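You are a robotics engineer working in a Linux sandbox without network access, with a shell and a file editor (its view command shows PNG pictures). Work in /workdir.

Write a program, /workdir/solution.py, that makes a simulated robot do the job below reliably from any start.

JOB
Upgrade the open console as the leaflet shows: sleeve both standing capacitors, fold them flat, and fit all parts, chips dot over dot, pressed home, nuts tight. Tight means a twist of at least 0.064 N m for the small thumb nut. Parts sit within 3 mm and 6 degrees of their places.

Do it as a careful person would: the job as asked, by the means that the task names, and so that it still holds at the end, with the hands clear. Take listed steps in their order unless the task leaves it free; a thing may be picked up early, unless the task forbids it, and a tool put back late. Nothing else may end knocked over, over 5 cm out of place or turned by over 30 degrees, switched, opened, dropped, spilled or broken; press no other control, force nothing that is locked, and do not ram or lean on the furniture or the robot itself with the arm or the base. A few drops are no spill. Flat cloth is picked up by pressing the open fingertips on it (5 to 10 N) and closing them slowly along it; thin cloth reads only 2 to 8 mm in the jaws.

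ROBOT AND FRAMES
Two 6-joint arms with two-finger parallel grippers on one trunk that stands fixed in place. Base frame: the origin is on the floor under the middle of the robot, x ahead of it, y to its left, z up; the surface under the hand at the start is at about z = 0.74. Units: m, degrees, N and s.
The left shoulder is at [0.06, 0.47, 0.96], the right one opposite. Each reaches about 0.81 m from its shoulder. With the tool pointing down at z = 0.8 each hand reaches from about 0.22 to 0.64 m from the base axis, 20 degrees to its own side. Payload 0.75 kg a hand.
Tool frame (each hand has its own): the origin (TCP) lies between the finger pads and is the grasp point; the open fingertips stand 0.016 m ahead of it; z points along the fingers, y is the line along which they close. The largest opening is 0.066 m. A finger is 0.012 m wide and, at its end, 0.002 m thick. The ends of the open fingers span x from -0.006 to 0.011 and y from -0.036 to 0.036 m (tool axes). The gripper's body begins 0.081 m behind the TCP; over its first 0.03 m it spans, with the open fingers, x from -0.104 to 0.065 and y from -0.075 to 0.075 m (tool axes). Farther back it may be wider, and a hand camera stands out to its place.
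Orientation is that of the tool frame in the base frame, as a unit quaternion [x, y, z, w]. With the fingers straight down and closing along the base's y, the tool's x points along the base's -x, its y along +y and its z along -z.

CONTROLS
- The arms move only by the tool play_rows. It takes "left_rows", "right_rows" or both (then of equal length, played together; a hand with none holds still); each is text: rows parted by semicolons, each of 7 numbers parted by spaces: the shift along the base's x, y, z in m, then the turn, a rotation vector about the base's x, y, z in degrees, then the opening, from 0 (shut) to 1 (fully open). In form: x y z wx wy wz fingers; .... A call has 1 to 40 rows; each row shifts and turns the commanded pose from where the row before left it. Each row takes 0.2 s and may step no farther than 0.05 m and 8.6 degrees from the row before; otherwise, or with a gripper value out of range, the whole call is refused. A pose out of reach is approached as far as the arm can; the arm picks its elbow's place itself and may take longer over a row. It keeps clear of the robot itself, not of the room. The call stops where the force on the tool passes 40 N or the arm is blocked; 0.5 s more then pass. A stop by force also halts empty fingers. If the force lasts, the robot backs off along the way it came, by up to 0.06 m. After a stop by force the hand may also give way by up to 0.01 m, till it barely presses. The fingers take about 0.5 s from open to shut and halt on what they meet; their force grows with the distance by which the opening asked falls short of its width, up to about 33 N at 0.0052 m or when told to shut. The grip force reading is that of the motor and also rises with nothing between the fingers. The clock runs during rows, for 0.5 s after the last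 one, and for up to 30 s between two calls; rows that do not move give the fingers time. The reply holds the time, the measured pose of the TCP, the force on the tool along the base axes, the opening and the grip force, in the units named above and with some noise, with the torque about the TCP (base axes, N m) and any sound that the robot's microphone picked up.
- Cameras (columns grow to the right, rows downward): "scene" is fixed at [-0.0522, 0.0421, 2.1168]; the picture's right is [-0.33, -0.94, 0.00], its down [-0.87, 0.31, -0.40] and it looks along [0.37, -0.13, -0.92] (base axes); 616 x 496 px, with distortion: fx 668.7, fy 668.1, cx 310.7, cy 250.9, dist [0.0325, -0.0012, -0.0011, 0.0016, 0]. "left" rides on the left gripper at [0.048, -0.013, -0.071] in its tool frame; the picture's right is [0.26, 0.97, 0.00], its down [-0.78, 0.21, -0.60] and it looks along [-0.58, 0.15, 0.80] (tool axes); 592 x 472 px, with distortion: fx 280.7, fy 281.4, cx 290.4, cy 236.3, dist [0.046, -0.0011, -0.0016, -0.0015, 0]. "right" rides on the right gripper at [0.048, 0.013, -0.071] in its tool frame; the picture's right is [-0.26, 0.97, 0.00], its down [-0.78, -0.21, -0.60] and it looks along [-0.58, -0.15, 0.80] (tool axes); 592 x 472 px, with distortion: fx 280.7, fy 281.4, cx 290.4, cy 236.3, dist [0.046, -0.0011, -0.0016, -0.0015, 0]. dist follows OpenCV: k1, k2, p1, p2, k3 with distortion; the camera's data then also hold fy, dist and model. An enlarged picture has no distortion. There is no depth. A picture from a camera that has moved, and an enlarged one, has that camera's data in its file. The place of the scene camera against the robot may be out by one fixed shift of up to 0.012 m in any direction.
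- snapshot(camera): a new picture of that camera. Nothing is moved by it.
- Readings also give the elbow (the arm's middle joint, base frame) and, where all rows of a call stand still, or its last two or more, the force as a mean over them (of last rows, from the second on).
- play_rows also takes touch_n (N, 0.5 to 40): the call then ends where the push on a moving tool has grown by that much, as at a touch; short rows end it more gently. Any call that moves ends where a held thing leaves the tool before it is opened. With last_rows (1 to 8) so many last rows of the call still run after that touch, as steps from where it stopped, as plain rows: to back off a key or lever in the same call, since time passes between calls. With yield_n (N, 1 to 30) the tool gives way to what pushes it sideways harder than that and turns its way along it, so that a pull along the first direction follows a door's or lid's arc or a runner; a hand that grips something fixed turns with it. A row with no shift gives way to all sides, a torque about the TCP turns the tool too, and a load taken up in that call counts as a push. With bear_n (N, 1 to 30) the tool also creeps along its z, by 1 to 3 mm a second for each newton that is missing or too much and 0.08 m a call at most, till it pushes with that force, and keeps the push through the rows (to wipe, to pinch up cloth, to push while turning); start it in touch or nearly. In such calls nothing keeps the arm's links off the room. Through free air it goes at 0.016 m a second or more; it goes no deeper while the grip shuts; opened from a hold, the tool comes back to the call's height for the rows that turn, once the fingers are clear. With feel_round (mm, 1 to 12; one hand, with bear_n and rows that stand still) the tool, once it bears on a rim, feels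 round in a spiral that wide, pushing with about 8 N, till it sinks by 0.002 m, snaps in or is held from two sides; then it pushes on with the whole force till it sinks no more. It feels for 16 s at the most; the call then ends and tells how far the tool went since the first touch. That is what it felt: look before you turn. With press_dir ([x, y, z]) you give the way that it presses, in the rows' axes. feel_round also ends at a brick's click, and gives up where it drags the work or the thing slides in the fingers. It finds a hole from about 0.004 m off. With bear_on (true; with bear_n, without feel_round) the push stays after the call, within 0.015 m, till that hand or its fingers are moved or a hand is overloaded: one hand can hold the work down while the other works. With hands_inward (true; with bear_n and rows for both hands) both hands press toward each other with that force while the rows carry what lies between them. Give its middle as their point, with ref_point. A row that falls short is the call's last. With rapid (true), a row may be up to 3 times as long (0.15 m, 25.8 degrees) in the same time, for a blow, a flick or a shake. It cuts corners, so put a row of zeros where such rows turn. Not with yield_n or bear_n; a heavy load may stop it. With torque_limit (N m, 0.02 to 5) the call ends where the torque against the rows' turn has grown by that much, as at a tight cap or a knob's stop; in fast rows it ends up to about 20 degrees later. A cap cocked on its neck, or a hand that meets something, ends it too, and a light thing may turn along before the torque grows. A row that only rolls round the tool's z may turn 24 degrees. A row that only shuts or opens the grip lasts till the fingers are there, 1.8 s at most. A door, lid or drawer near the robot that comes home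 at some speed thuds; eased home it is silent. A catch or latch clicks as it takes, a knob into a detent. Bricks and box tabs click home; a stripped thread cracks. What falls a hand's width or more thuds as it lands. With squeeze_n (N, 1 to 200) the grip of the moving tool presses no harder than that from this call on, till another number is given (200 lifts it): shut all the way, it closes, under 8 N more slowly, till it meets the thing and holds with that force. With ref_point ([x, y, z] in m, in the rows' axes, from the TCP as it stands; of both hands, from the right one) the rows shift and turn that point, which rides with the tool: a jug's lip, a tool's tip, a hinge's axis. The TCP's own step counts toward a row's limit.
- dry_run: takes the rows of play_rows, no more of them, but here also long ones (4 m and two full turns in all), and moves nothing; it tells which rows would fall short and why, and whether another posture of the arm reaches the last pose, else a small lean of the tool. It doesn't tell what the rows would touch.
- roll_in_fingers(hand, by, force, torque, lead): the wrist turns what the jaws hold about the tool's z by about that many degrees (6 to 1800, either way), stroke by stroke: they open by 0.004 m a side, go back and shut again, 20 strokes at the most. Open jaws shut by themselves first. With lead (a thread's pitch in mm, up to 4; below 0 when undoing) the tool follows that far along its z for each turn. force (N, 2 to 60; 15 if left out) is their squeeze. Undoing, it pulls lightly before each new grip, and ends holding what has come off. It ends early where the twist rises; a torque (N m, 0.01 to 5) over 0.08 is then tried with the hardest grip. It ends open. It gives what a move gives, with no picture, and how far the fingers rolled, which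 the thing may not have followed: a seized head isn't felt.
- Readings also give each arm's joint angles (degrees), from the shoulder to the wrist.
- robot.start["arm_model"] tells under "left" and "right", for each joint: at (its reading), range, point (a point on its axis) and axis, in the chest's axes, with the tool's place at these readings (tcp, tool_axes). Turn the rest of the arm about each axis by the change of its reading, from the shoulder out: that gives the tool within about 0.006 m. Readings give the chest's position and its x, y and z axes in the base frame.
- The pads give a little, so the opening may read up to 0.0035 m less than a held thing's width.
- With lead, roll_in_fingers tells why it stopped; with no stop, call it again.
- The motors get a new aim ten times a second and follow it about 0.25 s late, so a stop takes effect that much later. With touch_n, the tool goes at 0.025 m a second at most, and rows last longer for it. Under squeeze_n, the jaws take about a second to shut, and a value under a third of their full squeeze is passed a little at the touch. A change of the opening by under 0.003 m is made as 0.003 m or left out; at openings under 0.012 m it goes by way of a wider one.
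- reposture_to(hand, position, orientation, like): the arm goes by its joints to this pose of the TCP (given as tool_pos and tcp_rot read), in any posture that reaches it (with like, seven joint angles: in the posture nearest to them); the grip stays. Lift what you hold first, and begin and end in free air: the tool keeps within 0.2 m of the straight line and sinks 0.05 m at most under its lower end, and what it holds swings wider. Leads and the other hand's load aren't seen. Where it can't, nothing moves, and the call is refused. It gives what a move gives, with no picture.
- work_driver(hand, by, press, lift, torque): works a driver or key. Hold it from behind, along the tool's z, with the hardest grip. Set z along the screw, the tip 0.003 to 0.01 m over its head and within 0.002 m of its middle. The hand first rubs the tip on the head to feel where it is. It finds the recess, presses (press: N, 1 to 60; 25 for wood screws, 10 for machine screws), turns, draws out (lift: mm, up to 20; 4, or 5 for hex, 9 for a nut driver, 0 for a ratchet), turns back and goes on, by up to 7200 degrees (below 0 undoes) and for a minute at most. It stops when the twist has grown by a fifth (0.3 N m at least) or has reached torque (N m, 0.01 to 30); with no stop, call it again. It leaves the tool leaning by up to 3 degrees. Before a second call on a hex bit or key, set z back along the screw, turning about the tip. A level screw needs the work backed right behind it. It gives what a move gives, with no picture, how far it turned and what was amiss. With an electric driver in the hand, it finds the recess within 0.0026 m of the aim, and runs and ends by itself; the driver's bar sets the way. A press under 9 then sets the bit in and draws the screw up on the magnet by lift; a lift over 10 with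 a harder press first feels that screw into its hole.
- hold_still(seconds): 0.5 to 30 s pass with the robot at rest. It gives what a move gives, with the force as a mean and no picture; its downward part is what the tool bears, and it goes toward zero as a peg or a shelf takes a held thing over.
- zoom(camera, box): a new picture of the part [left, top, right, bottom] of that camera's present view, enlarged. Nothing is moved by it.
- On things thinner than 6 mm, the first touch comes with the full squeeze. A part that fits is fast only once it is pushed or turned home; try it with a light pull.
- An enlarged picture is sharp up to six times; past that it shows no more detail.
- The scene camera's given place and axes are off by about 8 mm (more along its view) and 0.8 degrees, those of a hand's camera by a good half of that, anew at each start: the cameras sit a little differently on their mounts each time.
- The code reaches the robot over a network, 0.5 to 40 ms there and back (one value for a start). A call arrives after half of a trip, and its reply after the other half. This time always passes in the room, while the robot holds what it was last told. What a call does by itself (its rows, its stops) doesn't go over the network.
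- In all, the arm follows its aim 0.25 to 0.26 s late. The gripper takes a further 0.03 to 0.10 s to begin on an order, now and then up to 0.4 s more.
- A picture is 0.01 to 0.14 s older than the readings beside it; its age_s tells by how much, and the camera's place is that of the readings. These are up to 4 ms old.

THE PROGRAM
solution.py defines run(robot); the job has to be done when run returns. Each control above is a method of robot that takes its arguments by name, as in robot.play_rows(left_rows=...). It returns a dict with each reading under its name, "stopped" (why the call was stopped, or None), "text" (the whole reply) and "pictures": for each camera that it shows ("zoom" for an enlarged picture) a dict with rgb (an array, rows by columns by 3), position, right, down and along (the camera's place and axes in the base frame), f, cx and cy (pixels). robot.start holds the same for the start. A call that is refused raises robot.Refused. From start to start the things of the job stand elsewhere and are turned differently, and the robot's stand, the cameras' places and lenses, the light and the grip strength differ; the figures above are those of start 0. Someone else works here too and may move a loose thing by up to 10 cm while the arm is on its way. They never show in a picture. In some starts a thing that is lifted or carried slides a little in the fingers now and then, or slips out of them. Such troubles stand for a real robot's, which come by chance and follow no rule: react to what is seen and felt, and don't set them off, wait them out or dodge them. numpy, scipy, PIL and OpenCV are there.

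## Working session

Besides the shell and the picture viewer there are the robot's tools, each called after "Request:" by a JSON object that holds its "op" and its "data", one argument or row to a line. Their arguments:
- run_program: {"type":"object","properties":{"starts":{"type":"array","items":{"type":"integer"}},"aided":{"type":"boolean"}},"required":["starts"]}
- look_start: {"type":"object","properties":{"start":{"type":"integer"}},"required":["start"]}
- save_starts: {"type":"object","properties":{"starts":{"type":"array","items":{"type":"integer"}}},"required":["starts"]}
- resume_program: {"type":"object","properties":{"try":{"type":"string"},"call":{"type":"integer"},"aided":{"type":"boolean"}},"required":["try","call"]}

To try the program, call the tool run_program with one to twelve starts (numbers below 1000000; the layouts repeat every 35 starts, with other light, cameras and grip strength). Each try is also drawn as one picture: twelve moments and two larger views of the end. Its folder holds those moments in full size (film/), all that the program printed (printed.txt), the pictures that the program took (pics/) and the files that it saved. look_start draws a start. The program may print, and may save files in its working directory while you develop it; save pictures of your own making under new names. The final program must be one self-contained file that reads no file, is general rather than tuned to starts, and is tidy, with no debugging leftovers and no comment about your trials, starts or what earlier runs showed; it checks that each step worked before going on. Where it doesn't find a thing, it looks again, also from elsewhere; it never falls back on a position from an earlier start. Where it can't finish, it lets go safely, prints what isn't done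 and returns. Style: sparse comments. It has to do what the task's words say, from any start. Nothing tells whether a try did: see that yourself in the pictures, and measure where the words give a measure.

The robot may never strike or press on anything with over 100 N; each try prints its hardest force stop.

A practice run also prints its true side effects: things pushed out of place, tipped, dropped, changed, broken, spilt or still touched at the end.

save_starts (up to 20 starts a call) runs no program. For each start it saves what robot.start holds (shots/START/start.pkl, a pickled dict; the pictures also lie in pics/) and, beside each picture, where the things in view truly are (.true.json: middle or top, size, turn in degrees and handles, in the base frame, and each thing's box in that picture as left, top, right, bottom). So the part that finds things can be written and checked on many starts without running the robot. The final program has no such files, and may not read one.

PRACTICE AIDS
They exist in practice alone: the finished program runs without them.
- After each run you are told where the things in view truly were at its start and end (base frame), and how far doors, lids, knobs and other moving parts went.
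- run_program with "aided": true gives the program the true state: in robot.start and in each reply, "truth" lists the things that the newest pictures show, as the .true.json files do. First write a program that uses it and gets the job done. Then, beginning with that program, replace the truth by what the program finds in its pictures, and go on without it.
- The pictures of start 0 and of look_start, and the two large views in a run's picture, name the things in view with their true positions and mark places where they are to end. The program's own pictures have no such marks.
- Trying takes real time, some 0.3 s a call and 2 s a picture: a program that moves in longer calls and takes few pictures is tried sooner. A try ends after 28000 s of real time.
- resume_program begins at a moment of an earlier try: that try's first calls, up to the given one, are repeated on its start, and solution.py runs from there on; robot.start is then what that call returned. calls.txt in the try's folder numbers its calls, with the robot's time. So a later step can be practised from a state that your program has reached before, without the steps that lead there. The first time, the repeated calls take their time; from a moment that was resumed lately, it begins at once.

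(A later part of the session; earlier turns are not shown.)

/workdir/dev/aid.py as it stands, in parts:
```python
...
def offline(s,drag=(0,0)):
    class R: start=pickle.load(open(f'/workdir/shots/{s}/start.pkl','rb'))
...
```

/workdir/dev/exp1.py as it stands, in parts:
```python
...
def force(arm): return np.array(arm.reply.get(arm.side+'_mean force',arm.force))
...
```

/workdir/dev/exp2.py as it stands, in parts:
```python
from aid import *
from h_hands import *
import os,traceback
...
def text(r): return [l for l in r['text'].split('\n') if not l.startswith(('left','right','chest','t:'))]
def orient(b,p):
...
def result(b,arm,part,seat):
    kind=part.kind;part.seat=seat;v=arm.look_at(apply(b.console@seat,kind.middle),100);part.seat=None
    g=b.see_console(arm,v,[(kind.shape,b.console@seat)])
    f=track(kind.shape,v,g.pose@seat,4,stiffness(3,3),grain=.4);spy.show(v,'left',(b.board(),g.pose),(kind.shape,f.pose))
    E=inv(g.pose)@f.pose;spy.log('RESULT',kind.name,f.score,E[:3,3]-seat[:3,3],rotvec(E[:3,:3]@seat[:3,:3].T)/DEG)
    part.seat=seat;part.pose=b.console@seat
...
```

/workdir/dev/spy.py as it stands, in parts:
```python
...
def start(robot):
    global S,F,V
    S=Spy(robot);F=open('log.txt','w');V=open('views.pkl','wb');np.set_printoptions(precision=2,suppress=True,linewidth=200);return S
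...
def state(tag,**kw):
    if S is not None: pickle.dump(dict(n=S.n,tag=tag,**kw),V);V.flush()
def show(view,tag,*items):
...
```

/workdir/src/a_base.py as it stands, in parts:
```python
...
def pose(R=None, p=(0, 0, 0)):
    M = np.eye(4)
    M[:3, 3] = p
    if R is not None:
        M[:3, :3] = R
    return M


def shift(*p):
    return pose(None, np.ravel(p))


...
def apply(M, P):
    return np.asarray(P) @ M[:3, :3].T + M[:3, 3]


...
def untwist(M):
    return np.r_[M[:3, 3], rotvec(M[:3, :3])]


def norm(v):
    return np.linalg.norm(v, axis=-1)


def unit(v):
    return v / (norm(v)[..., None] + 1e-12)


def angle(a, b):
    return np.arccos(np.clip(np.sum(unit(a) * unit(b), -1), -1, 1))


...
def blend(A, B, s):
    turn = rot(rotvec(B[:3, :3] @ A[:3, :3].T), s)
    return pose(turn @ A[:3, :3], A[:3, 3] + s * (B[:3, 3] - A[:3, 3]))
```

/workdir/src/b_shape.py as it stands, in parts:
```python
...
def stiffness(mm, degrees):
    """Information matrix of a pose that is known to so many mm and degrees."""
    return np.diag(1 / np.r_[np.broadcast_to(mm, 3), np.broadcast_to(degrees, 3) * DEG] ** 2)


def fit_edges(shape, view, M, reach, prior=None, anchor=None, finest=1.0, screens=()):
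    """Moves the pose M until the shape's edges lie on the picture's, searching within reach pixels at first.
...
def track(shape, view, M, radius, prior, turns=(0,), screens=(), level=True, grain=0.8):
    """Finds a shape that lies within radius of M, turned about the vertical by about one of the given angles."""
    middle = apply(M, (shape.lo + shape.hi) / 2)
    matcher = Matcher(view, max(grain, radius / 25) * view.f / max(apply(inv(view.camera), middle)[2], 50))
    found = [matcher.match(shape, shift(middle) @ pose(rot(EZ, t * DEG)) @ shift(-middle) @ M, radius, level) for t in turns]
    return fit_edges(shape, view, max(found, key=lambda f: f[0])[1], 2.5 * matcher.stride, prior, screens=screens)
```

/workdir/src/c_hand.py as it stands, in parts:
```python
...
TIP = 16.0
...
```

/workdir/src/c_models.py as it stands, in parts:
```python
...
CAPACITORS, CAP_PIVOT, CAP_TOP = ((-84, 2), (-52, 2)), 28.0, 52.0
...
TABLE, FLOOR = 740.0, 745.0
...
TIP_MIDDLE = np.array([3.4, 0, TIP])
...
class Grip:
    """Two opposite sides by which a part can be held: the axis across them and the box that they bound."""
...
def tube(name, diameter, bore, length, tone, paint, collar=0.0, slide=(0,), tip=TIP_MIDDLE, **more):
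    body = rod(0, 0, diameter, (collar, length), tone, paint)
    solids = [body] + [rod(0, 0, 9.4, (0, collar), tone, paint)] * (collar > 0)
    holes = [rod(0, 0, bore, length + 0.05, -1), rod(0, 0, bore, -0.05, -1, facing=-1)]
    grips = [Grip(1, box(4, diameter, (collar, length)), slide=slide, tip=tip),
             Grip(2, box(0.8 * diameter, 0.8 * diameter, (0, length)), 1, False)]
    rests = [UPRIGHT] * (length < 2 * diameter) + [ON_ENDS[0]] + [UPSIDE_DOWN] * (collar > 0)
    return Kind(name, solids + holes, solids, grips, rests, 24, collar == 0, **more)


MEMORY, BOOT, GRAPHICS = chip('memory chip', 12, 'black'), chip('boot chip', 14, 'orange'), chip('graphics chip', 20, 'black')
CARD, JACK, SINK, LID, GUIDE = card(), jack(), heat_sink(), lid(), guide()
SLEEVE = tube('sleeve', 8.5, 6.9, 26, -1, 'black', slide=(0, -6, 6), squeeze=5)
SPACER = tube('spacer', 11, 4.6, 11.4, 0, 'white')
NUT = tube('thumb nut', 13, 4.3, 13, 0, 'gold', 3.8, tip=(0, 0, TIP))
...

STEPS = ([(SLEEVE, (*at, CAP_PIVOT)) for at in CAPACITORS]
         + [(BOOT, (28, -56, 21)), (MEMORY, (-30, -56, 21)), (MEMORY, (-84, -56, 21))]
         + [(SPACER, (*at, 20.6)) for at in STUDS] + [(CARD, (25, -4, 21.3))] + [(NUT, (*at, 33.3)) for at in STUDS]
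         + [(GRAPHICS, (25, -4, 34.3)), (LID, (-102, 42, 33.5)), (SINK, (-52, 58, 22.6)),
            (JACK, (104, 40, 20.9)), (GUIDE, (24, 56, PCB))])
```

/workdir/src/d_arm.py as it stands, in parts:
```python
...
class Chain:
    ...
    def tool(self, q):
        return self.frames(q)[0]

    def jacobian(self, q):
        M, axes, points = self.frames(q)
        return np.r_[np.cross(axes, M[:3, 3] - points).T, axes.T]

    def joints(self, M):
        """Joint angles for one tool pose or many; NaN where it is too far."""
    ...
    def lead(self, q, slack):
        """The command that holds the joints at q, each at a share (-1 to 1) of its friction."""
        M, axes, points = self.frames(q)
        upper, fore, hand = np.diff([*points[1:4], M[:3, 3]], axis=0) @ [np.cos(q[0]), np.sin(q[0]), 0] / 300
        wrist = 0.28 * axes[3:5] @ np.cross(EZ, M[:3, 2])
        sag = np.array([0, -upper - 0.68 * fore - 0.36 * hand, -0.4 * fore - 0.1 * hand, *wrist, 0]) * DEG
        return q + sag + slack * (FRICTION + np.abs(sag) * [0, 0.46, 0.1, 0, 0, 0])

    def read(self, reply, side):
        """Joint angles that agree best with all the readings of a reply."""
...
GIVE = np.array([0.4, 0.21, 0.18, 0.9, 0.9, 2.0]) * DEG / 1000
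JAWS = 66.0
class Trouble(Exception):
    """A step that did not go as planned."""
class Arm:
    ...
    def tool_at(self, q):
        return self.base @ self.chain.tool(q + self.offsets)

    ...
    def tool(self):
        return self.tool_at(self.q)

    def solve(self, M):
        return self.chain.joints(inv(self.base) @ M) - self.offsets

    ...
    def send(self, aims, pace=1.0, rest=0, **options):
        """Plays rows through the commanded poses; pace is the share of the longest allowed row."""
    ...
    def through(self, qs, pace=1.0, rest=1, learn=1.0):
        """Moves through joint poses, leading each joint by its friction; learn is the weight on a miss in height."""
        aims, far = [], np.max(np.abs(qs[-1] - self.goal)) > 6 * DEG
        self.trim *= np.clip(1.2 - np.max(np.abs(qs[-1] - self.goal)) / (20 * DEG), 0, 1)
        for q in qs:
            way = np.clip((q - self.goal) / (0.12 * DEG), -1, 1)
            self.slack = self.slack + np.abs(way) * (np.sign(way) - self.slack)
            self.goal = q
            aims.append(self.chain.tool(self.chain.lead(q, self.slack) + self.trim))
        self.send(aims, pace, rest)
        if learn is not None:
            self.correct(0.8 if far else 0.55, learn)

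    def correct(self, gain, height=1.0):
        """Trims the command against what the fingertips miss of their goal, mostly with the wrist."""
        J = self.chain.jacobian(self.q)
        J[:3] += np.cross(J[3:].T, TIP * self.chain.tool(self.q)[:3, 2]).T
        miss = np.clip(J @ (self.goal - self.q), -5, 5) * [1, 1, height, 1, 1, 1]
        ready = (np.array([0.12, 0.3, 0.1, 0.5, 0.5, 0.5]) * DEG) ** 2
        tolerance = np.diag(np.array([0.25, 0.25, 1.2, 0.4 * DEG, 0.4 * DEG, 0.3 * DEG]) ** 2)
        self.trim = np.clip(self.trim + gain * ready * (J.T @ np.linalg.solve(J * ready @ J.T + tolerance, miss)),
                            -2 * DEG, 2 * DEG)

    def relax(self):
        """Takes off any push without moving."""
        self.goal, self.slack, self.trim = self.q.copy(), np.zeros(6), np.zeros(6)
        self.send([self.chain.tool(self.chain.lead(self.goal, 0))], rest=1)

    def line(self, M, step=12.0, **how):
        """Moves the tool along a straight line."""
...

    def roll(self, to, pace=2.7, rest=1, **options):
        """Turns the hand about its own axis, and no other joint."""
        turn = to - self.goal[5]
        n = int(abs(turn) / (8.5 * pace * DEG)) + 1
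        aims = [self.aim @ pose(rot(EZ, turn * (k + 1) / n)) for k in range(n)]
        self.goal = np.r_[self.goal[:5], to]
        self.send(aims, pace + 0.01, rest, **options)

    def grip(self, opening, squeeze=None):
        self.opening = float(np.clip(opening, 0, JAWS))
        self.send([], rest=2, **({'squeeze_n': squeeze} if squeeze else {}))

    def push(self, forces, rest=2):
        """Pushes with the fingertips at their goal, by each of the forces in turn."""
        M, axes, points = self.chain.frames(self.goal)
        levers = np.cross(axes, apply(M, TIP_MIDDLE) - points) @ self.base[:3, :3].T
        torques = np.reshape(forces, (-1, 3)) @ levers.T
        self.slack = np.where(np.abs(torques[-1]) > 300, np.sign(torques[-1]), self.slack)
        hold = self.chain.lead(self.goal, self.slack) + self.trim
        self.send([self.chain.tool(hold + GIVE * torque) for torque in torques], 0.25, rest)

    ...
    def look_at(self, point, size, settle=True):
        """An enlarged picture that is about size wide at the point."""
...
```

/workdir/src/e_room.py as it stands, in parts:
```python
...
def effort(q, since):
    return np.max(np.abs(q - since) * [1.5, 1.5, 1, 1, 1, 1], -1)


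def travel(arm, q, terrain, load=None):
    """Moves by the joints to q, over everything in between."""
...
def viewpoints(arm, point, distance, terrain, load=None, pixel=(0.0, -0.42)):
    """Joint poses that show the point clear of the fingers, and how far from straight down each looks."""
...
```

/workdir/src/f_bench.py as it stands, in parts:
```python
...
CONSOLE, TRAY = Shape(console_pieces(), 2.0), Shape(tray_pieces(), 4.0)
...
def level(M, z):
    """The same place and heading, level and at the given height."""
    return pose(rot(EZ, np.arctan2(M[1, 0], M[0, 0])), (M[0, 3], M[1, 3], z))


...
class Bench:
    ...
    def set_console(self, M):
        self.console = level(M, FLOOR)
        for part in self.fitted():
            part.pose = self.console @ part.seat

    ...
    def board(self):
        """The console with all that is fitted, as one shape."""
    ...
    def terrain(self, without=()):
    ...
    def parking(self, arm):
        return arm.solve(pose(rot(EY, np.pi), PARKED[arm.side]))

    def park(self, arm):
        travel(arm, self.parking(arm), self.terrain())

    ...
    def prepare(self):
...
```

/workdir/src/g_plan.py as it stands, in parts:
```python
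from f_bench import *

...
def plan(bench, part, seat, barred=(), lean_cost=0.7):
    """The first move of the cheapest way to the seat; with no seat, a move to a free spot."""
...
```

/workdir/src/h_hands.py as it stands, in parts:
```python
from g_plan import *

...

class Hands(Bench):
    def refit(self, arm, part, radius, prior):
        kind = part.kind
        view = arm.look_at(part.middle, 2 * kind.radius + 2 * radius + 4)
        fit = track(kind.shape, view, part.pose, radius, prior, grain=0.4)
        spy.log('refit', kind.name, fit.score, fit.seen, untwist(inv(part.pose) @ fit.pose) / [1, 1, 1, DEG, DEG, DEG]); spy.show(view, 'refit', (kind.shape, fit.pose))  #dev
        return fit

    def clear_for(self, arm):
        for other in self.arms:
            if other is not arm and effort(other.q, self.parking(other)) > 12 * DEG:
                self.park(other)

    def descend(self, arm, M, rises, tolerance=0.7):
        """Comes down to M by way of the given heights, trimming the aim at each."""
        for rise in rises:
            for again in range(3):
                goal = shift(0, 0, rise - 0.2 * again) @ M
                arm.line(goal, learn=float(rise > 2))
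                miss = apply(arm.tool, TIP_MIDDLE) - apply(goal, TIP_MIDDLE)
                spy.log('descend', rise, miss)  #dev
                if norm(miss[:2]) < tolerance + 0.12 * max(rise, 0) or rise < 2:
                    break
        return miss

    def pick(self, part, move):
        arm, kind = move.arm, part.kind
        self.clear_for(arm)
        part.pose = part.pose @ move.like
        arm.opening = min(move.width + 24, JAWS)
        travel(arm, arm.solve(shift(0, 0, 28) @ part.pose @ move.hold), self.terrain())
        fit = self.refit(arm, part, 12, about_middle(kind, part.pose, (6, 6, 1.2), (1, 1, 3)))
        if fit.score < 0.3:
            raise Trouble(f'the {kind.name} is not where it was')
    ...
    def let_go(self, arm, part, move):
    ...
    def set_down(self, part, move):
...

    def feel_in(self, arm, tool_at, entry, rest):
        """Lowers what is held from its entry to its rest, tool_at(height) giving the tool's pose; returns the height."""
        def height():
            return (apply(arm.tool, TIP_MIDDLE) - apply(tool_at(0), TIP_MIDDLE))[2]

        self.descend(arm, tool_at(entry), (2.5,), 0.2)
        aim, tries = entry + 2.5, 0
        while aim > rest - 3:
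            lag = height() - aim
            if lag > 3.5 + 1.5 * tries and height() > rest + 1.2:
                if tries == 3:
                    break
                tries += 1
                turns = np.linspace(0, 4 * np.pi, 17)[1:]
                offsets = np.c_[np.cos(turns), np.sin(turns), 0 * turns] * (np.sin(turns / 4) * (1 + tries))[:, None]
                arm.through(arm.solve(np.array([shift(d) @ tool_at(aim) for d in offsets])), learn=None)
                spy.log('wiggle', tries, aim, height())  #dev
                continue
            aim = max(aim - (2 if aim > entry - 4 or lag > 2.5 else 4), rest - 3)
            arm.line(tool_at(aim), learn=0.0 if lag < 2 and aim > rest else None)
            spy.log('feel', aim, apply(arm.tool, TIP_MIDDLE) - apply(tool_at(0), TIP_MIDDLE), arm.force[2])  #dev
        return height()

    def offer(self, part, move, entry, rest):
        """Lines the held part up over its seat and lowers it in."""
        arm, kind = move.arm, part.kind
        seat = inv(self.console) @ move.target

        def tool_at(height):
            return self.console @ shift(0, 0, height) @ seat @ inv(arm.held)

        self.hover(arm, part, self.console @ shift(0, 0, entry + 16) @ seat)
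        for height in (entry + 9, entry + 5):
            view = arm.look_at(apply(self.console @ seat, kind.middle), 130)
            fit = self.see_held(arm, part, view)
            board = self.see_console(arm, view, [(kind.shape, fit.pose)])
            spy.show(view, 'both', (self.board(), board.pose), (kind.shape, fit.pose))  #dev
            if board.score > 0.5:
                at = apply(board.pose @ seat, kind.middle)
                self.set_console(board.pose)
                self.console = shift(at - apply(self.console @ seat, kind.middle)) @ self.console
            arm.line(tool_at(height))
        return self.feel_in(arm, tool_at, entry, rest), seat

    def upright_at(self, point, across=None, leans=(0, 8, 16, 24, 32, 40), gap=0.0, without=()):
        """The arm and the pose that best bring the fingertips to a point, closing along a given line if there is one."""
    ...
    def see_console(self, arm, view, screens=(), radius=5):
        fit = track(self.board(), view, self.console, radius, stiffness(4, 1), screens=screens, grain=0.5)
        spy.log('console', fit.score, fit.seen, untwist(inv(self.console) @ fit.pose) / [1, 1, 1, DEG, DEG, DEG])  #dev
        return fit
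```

```bash
cd /workdir; mv src/g_plan.py src/h_plan.py; mv src/h_hands.py src/i_hands.py; sed -i 's/from g_plan import/from h_plan import/; s/from h_hands import/from i_hands import/' src/*.py dev/*.py; sed -i 's/from f_bench import/from g_sight import/' src/h_plan.py; sed -i 's/class Hands(Bench)/class Hands(Eyes)/' src/i_hands.py
cat > src/g_sight.py <<'E'
from f_bench import *


class Eyes(Bench):
    def clear_for(self, arm):
        for other in self.arms:
            if other is not arm and effort(other.q, self.parking(other)) > 12 * DEG:
                self.park(other)

    def look_down(self, point, distance, size, arms=None, unlike=()):
        """A picture of a point from as nearly overhead as can be, or from a side unlike those of earlier views."""
        land, best = self.terrain(), (np.inf, None, None)
        for arm in arms or self.arms:
            q, rays = viewpoints(arm, point, distance, land)
            cost = angle(rays, -EZ) + 0.1 * effort(q, arm.goal) + 0.1 * (effort(arm.q, self.parking(arm)) < 12 * DEG)
            for view in unlike:
                cost += 2 * np.maximum(25 * DEG - angle(rays, point - view.camera[:3, 3]), 0)
            if len(q) and cost.min() < best[0]:
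                best = cost.min(), arm, q[np.argmin(cost)]
        _, arm, q = best
        if arm is None:
            raise Trouble('no camera can see there')
        self.clear_for(arm)
        arm.opening = JAWS
        travel(arm, q, land)
        return arm.look_at(point, size)

    def find_tray(self, arm):
        first = self.tray is None
        M = shift(*(self.console[:2, 3] - [20, 0]), FLOOR) if first else self.tray
        view = self.look_down(apply(M, [0, 220 if arm.side == 'left' else -220, 0]), 380, 480, [arm])
        fit = track(TRAY, view, M, 70 if first else 12, stiffness((20, 20, 1), (0.3, 0.3, 1)), grain=1.2)
        spy.log('tray', fit.score, fit.seen, untwist(fit.pose) / [1, 1, 1, DEG, DEG, DEG]); spy.show(view, 'tray', (TRAY, fit.pose))  #dev
        self.tray = level(fit.pose if first else blend(M, fit.pose, 0.5), FLOOR)

    def survey(self):
        views = []
        for arm, side in zip(self.arms, (-1, 1)):
            self.find_tray(arm)
            for row, y in enumerate((75, 225, 375)):
                for x in (-140, 0, 140)[::1 - 2 * (row % 2)]:
                    views.append(self.look_down(apply(self.tray, [x, side * y, 0]), 280, 225, [arm]))
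        spy.state('survey', views=[v.n for v in views], tray=self.tray, console=self.console)  #dev
E
python3 - <<'E'
def sub(f,a,b):
    s=open(f).read(); assert s.count(a)==1,(f,a,s.count(a)); open(f,'w').write(s.replace(a,b))
def cut(f,a,b,new):
    s=open(f).read(); i=s.index(a); j=s.index(b,i); open(f,'w').write(s[:i]+new+s[j:])
A='src/d_arm.py';H='src/i_hands.py'
cut(A,"    def correct(self","    def relax",'''    def tip_jacobian(self):
        J = self.chain.jacobian(self.q)
        J[:3] += np.cross(J[3:].T, TIP * self.chain.tool(self.q)[:3, 2]).T
        return J

    def correct(self, gain, height=1.0, rest=1.0):
        """Trims the command against what the fingertips miss of their goal, mostly with the wrist."""
        J = self.tip_jacobian()
        miss = np.clip(J @ (self.goal - self.q), -5, 5) * [rest, rest, height, rest, rest, rest]
        ready = (np.array([0.12, 0.3, 0.1, 0.5, 0.5, 0.5]) * DEG) ** 2
        tolerance = np.diag(np.array([0.25, 0.25, 1.2, 0.4 * DEG, 0.4 * DEG, 0.3 * DEG]) ** 2)
        self.trim = np.clip(self.trim + gain * ready * (J.T @ np.linalg.solve(J * ready @ J.T + tolerance, miss)),
                            -2 * DEG, 2 * DEG)

    def command(self, extra=0.0):
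        return self.chain.tool(self.chain.lead(self.goal, self.slack) + self.trim + extra)

    def sway(self, radius):
        """Circles the fingertips twice, by the joints that have little friction."""
        turns = np.linspace(0, 4 * np.pi, 21)[1:]
        offsets = np.array([np.cos(turns), np.sin(turns)]) * radius * np.sin(turns / 4)
        J, ready = self.tip_jacobian()[:2], np.array([0.15, 0, 0, 1, 1, 0])
        self.send([self.command(step) for step in ready * (np.linalg.solve(J * ready @ J.T, offsets).T @ J)], rest=1)

''')
sub(A,"self.send([self.chain.tool(self.chain.lead(self.goal, 0))], rest=1)","self.send([self.command()], rest=1)")
sub(A,"aims.append(self.chain.tool(self.chain.lead(q, self.slack) + self.trim))","aims.append(self.command())")
sub(A,"""        hold = self.chain.lead(self.goal, self.slack) + self.trim
        self.send([self.chain.tool(hold + GIVE * torque) for torque in torques], 0.25, rest)""","""        self.send([self.command(GIVE * torque) for torque in torques], 0.25, rest)""")
cut(A,"    def roll(self","    def grip(",'''    def roll(self, q, to, pace=2.7, rest=1, **options):
        """Holds the arm at q and rolls the hand, which shakes the friction off the other joints."""
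        turn = to - self.goal[5]
        n = int(abs(turn) / (8.5 * pace * DEG)) + 1
        self.goal, self.slack = np.r_[q[:5], self.goal[5]], np.zeros(6)
        aims = [self.command() @ pose(rot(EZ, turn * k / n)) for k in range(n + 1)]
        self.goal[5] = to
        self.send(aims, pace + 0.01, rest, **options)

''')
cut(H,"    def clear_for","    def pick(",'''    def descend(self, arm, M, rises, tolerance=0.7):
        """Comes down to M by way of the given heights, trimming the aim at each."""
        for rise in rises:
            goal = shift(0, 0, rise) @ M
            for _ in range(3):
                arm.line(goal, learn=0.0)
                miss = apply(arm.tool, TIP_MIDDLE) - apply(goal, TIP_MIDDLE)
                spy.log('descend', rise, miss)  #dev
                if norm(miss[:2]) < tolerance + 0.12 * max(rise, 0) or rise < 2:
                    break
            if rise > 2:
                arm.correct(0.55, rest=0)
        return miss

''')
cut(H,"    def feel_in","    def offer(",'''    def feel_in(self, arm, tool_at, start, rest, sways=3):
        """Lowers the tool till it bears, and feels round if that is above rest; returns the height reached.

        tool_at(height) gives the tool's pose.
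        """
        def height():
            return (apply(arm.tool, TIP_MIDDLE) - apply(tool_at(0), TIP_MIDDLE))[2]

        self.descend(arm, tool_at(start - 2.5), (2.5,), 0.2)
        aim, pushed, tries = start, 0.0, 0
        while height() > rest - 4:
            before = height()
            if pushed < 3.8 + tries:
                step = 2 if before > start - 7 or before < rest + 4 or pushed else 4
                aim -= step
                arm.line(tool_at(aim), learn=None if pushed or before < rest + 3 else 0.0)
                fall = before - height()
                pushed = 0.0 if fall > 0.6 * step and (not pushed or fall > 2) else max(pushed + step - fall, 0)
                spy.log('feel', aim, apply(arm.tool, TIP_MIDDLE) - apply(tool_at(0), TIP_MIDDLE), pushed, arm.force[2])  #dev
            elif before < rest + 1.4 or tries == sways:
                break
            else:
                tries += 1
                arm.sway(1 + tries)
                pushed = max(pushed - before + height(), 0)
                spy.log('wiggle', tries, aim, height())  #dev
        return height()

''')
sub(H,"self.feel_in(arm, tool_at, entry, rest), seat","self.feel_in(arm, tool_at, entry + 2.5, rest), seat")
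M='src/c_models.py'
sub(M,"Grip(2, box(0.8 * diameter, 0.8 * diameter, (0, length)), 1, False)]","Grip(2, box(0.8 * diameter, 0.8 * diameter, (0, length)), 1, False, (0, -3, 3))]")
sub(M,"[(SLEEVE, (*at, CAP_PIVOT)) for","[(SLEEVE, (*at, CAP_PIVOT + 2)) for")
sub(M,"(*at, 33.3)","(*at, 33.4)")
E
cat > dev/exp4.py <<'E'
from exp2 import *
ENTRY={SLEEVE:(30,0),BOOT:(4,1),MEMORY:(4,1),GRAPHICS:(4,1),SPACER:(19,0),CARD:(9,1),NUT:(6,4),LID:(9,1),SINK:(17,0),JACK:(7,1),GUIDE:(15,0)}
def setup(robot):
    n=int(os.getcwd().split('start')[-1]);o=offline(n%35)
    b=Hands(robot);b.prepare();spy.log('true console',o.console[:3,3],o.tray[:3,3]);b.survey()
    b.parts,b.surveyed=o.parts,True
    return b,n//35
def top_press(b,part,seat):
    kind=part.kind;top=kind.outer[:,2].max();P=apply(b.console@seat,[0,0,top])
    across=b.console[:3,:3]@(unit(np.array([1,1,0.])) if kind is GUIDE else EX)
    arm,M=b.upright_at(P+EZ,across,without=[part]);b.clear_for(arm)
    gap={GUIDE:25,SINK:16}.get(kind,0);R=M[:3,:3]
    tip=TIP_MIDDLE+[np.clip(-R[2,0]/.06,-1,1)*4.5,0,0]
    at=lambda h:pose(R,apply(b.console@seat,[0,0,top+h])-R@tip)
    arm.opening=30;travel(arm,arm.solve(at(22)),b.terrain());v=arm.look_at(P,120)
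    g=b.see_console(arm,v,[(kind.shape,part.pose)])
    if g.score>.5: b.set_console(g.pose)
    arm.grip(gap,200);b.descend(arm,at(0),(10,),1);b.feel_in(arm,at,5,0,0)
    z0=lambda:apply(inv(b.console@seat)@arm.tool,tip)-[0,0,top]
    spy.log('touch',arm.side,'lean',angle(R[:,2],-EZ)/DEG,z0(),arm.force,arm.q/DEG);arm.relax();arm.heard=[]
    try:
        for F in (10,18,25,31):
            arm.push([[0,0,-F]],rest=3);spy.log('top press',F,z0(),arm.force,arm.heard)
            if arm.heard: break
    except Trouble as t: spy.log('stop',t,z0(),text(arm.reply))
    arm.relax();arm.line(at(22),learn=None);arm.grip(45)
    return arm
def screw(b,arm,part,seat,var):
    z0=lambda: apply(inv(b.console@seat)@arm.tool,[0,0,TIP])
    tz=lambda: round(float(arm.torque@arm.chain.tool(arm.q)[:3,2]),3)
    def see(tag):
        v=arm.look_at(apply(b.console@seat,NUT.middle),90);g=b.see_console(arm,v,[(NUT.shape,b.console@seat)])
        fs=[fit_edges(NUT.shape,v,g.pose@shift(0,0,h)@seat,6,stiffness((.2,.2,1.5),1)) for h in(0,2,4)];f=max(fs,key=lambda f:f.score)
        h=(inv(g.pose@seat)@f.pose)[2,3];spy.log('nut',f.score,h);spy.show(v,tag,(b.board(),g.pose),(NUT.shape,f.pose))
        if g.score>.5: b.set_console(g.pose)
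        return h
    arm.relax();q0=arm.q.copy();R=arm.tool_at(np.r_[arm.q[:5],-150*DEG])[:3,:3]
    home=lambda: arm.solve(pose(R,apply(b.console@seat,[0,0,5])-R@[1,0,TIP]))
    def back(look):
        arm.opening=21;arm.goal=np.r_[home()[:5],arm.q[5]];arm.slack*=0;arm.send([arm.command()],rest=2)
        arm.roll(home(),(arm.goal[5]-150*DEG)/2);arm.correct(.6);a=z0();arm.roll(home(),-150*DEG);arm.correct(.6);spy.log('back',a,z0())
        h=see('open') if look else None
        for _ in range(2):
            if norm((arm.tool[:3,3]-arm.tool_at(home())[:3,3])*[1,1,.4])<1: break
            arm.roll(home(),-150*DEG);arm.correct(.6);spy.log('again',z0())
        return h
    spy.log('bear',z0(),arm.q/DEG,tz());h=4
    for k in range(12):
        try:
            arm.roll(arm.solve(shift(0,0,-2)@arm.tool) if k==0 else home(),150*DEG);spy.log('turn',k,z0(),'tz',tz(),'e5',(arm.goal-arm.q)[5]/DEG,arm.gap,text(arm.reply))
        except Trouble as t: spy.log('stop',t,arm.q[5]/DEG,tz(),z0(),text(arm.reply))
        h=back(k==0 or h<1.8) or h-.58
        if h<.25: break
        arm.grip(0,15);arm.send([],rest=2);spy.log('shut',z0(),arm.gap)
    for k in range(2):
        arm.grip(0,200);arm.send([],rest=2);spy.log('shut hard',z0(),arm.gap)
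        try:
            if var==0 and k==0:
                for a in range(-140,60,10):
                    arm.roll(home(),a*DEG,rest=2);t=[tz()]
                    for _ in range(2): arm.send([],rest=1);t.append(tz())
                    spy.log('step',a,np.mean(t),'e5',(arm.goal-arm.q)[5]/DEG,arm.gap,text(arm.reply))
                    if np.mean(t)>.17: break
            else:
                arm.roll(home(),100*DEG,pace=.8,torque_limit=.08);spy.log('no stop',z0(),tz(),arm.gap,text(arm.reply))
        except Trouble as t: spy.log('stop',t,arm.q[5]/DEG,tz(),z0(),arm.gap,text(arm.reply))
        back(True)
    if var:
        arm.roll(home(),0);arm.grip(0,200);arm.send([],rest=2)
        for a in range(-4,-50,-4):
            arm.roll(home(),a*DEG,rest=2);t=[tz()]
            for _ in range(2): arm.send([],rest=1);t.append(tz())
            spy.log('undo',a,np.mean(t),'e5',(arm.goal-arm.q)[5]/DEG,arm.gap,text(arm.reply))
def fit_part(b,part,at,e):
    kind=part.kind
    if kind is SLEEVE: orient(b,part)
    for _ in range(5):
        m=plan(b,part,b.console@shift(at),lean_cost=2 if kind is NUT else .7)
        b.pick(part,m)
        if m.final: break
        b.set_down(part,m)
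    arm=m.arm;arm.heard=[]
    left,seat=b.offer(part,m,*ENTRY[kind]);spy.log('left',kind.name,left)
    z0=lambda: apply(inv(b.console)@arm.tool@arm.held,kind.middle)-apply(seat,kind.middle)
    if kind is NUT: screw(b,arm,part,seat,e==6)
    if ENTRY[kind][1]==1:
        arm.grip(0,200);arm.relax()
        for F in (10,18,24):
            if not arm.heard: arm.push([[0,0,-F]],rest=3);spy.log('press',F,z0(),arm.force,arm.heard)
    b.let_go(arm,part,m)
    if kind is SLEEVE: arm.line(shift(0,0,8)@arm.tool)
    result(b,arm,part,seat)
    if kind in (BOOT,MEMORY,GRAPHICS,SINK,GUIDE) and not arm.heard and left<3:
        arm=top_press(b,part,seat);result(b,arm,part,seat)
def run(robot):
    robot=spy.start(robot)
    try:
        b,e=setup(robot)
        for i in {1:(),2:(2,3,4),3:(5,6,7,8),6:(5,6,7,8),4:(0,1),5:(12,14,2,3)}[e]:
            k,at=STEPS[i]
            P=sorted([p for p in b.parts if p.kind is k and p.seat is None and (p.t['tilt'] in(0,180) or k is SLEEVE)],key=lambda p:p.t['tilt'])
            try:
                if P: fit_part(b,P[0],at,e)
            except Trouble as t:
                spy.log('TROUBLE',t)
                for a in b.arms: a.grip(min(a.gap+10,66))
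        for a in b.arms: b.park(a)
    except Exception: spy.log(traceback.format_exc())
E
sed -i 's/exp3/exp4/' solution.py; python3 -c "import sys;sys.path[:0]=['dev','src'];import exp4"
```

```text
(no output)
```

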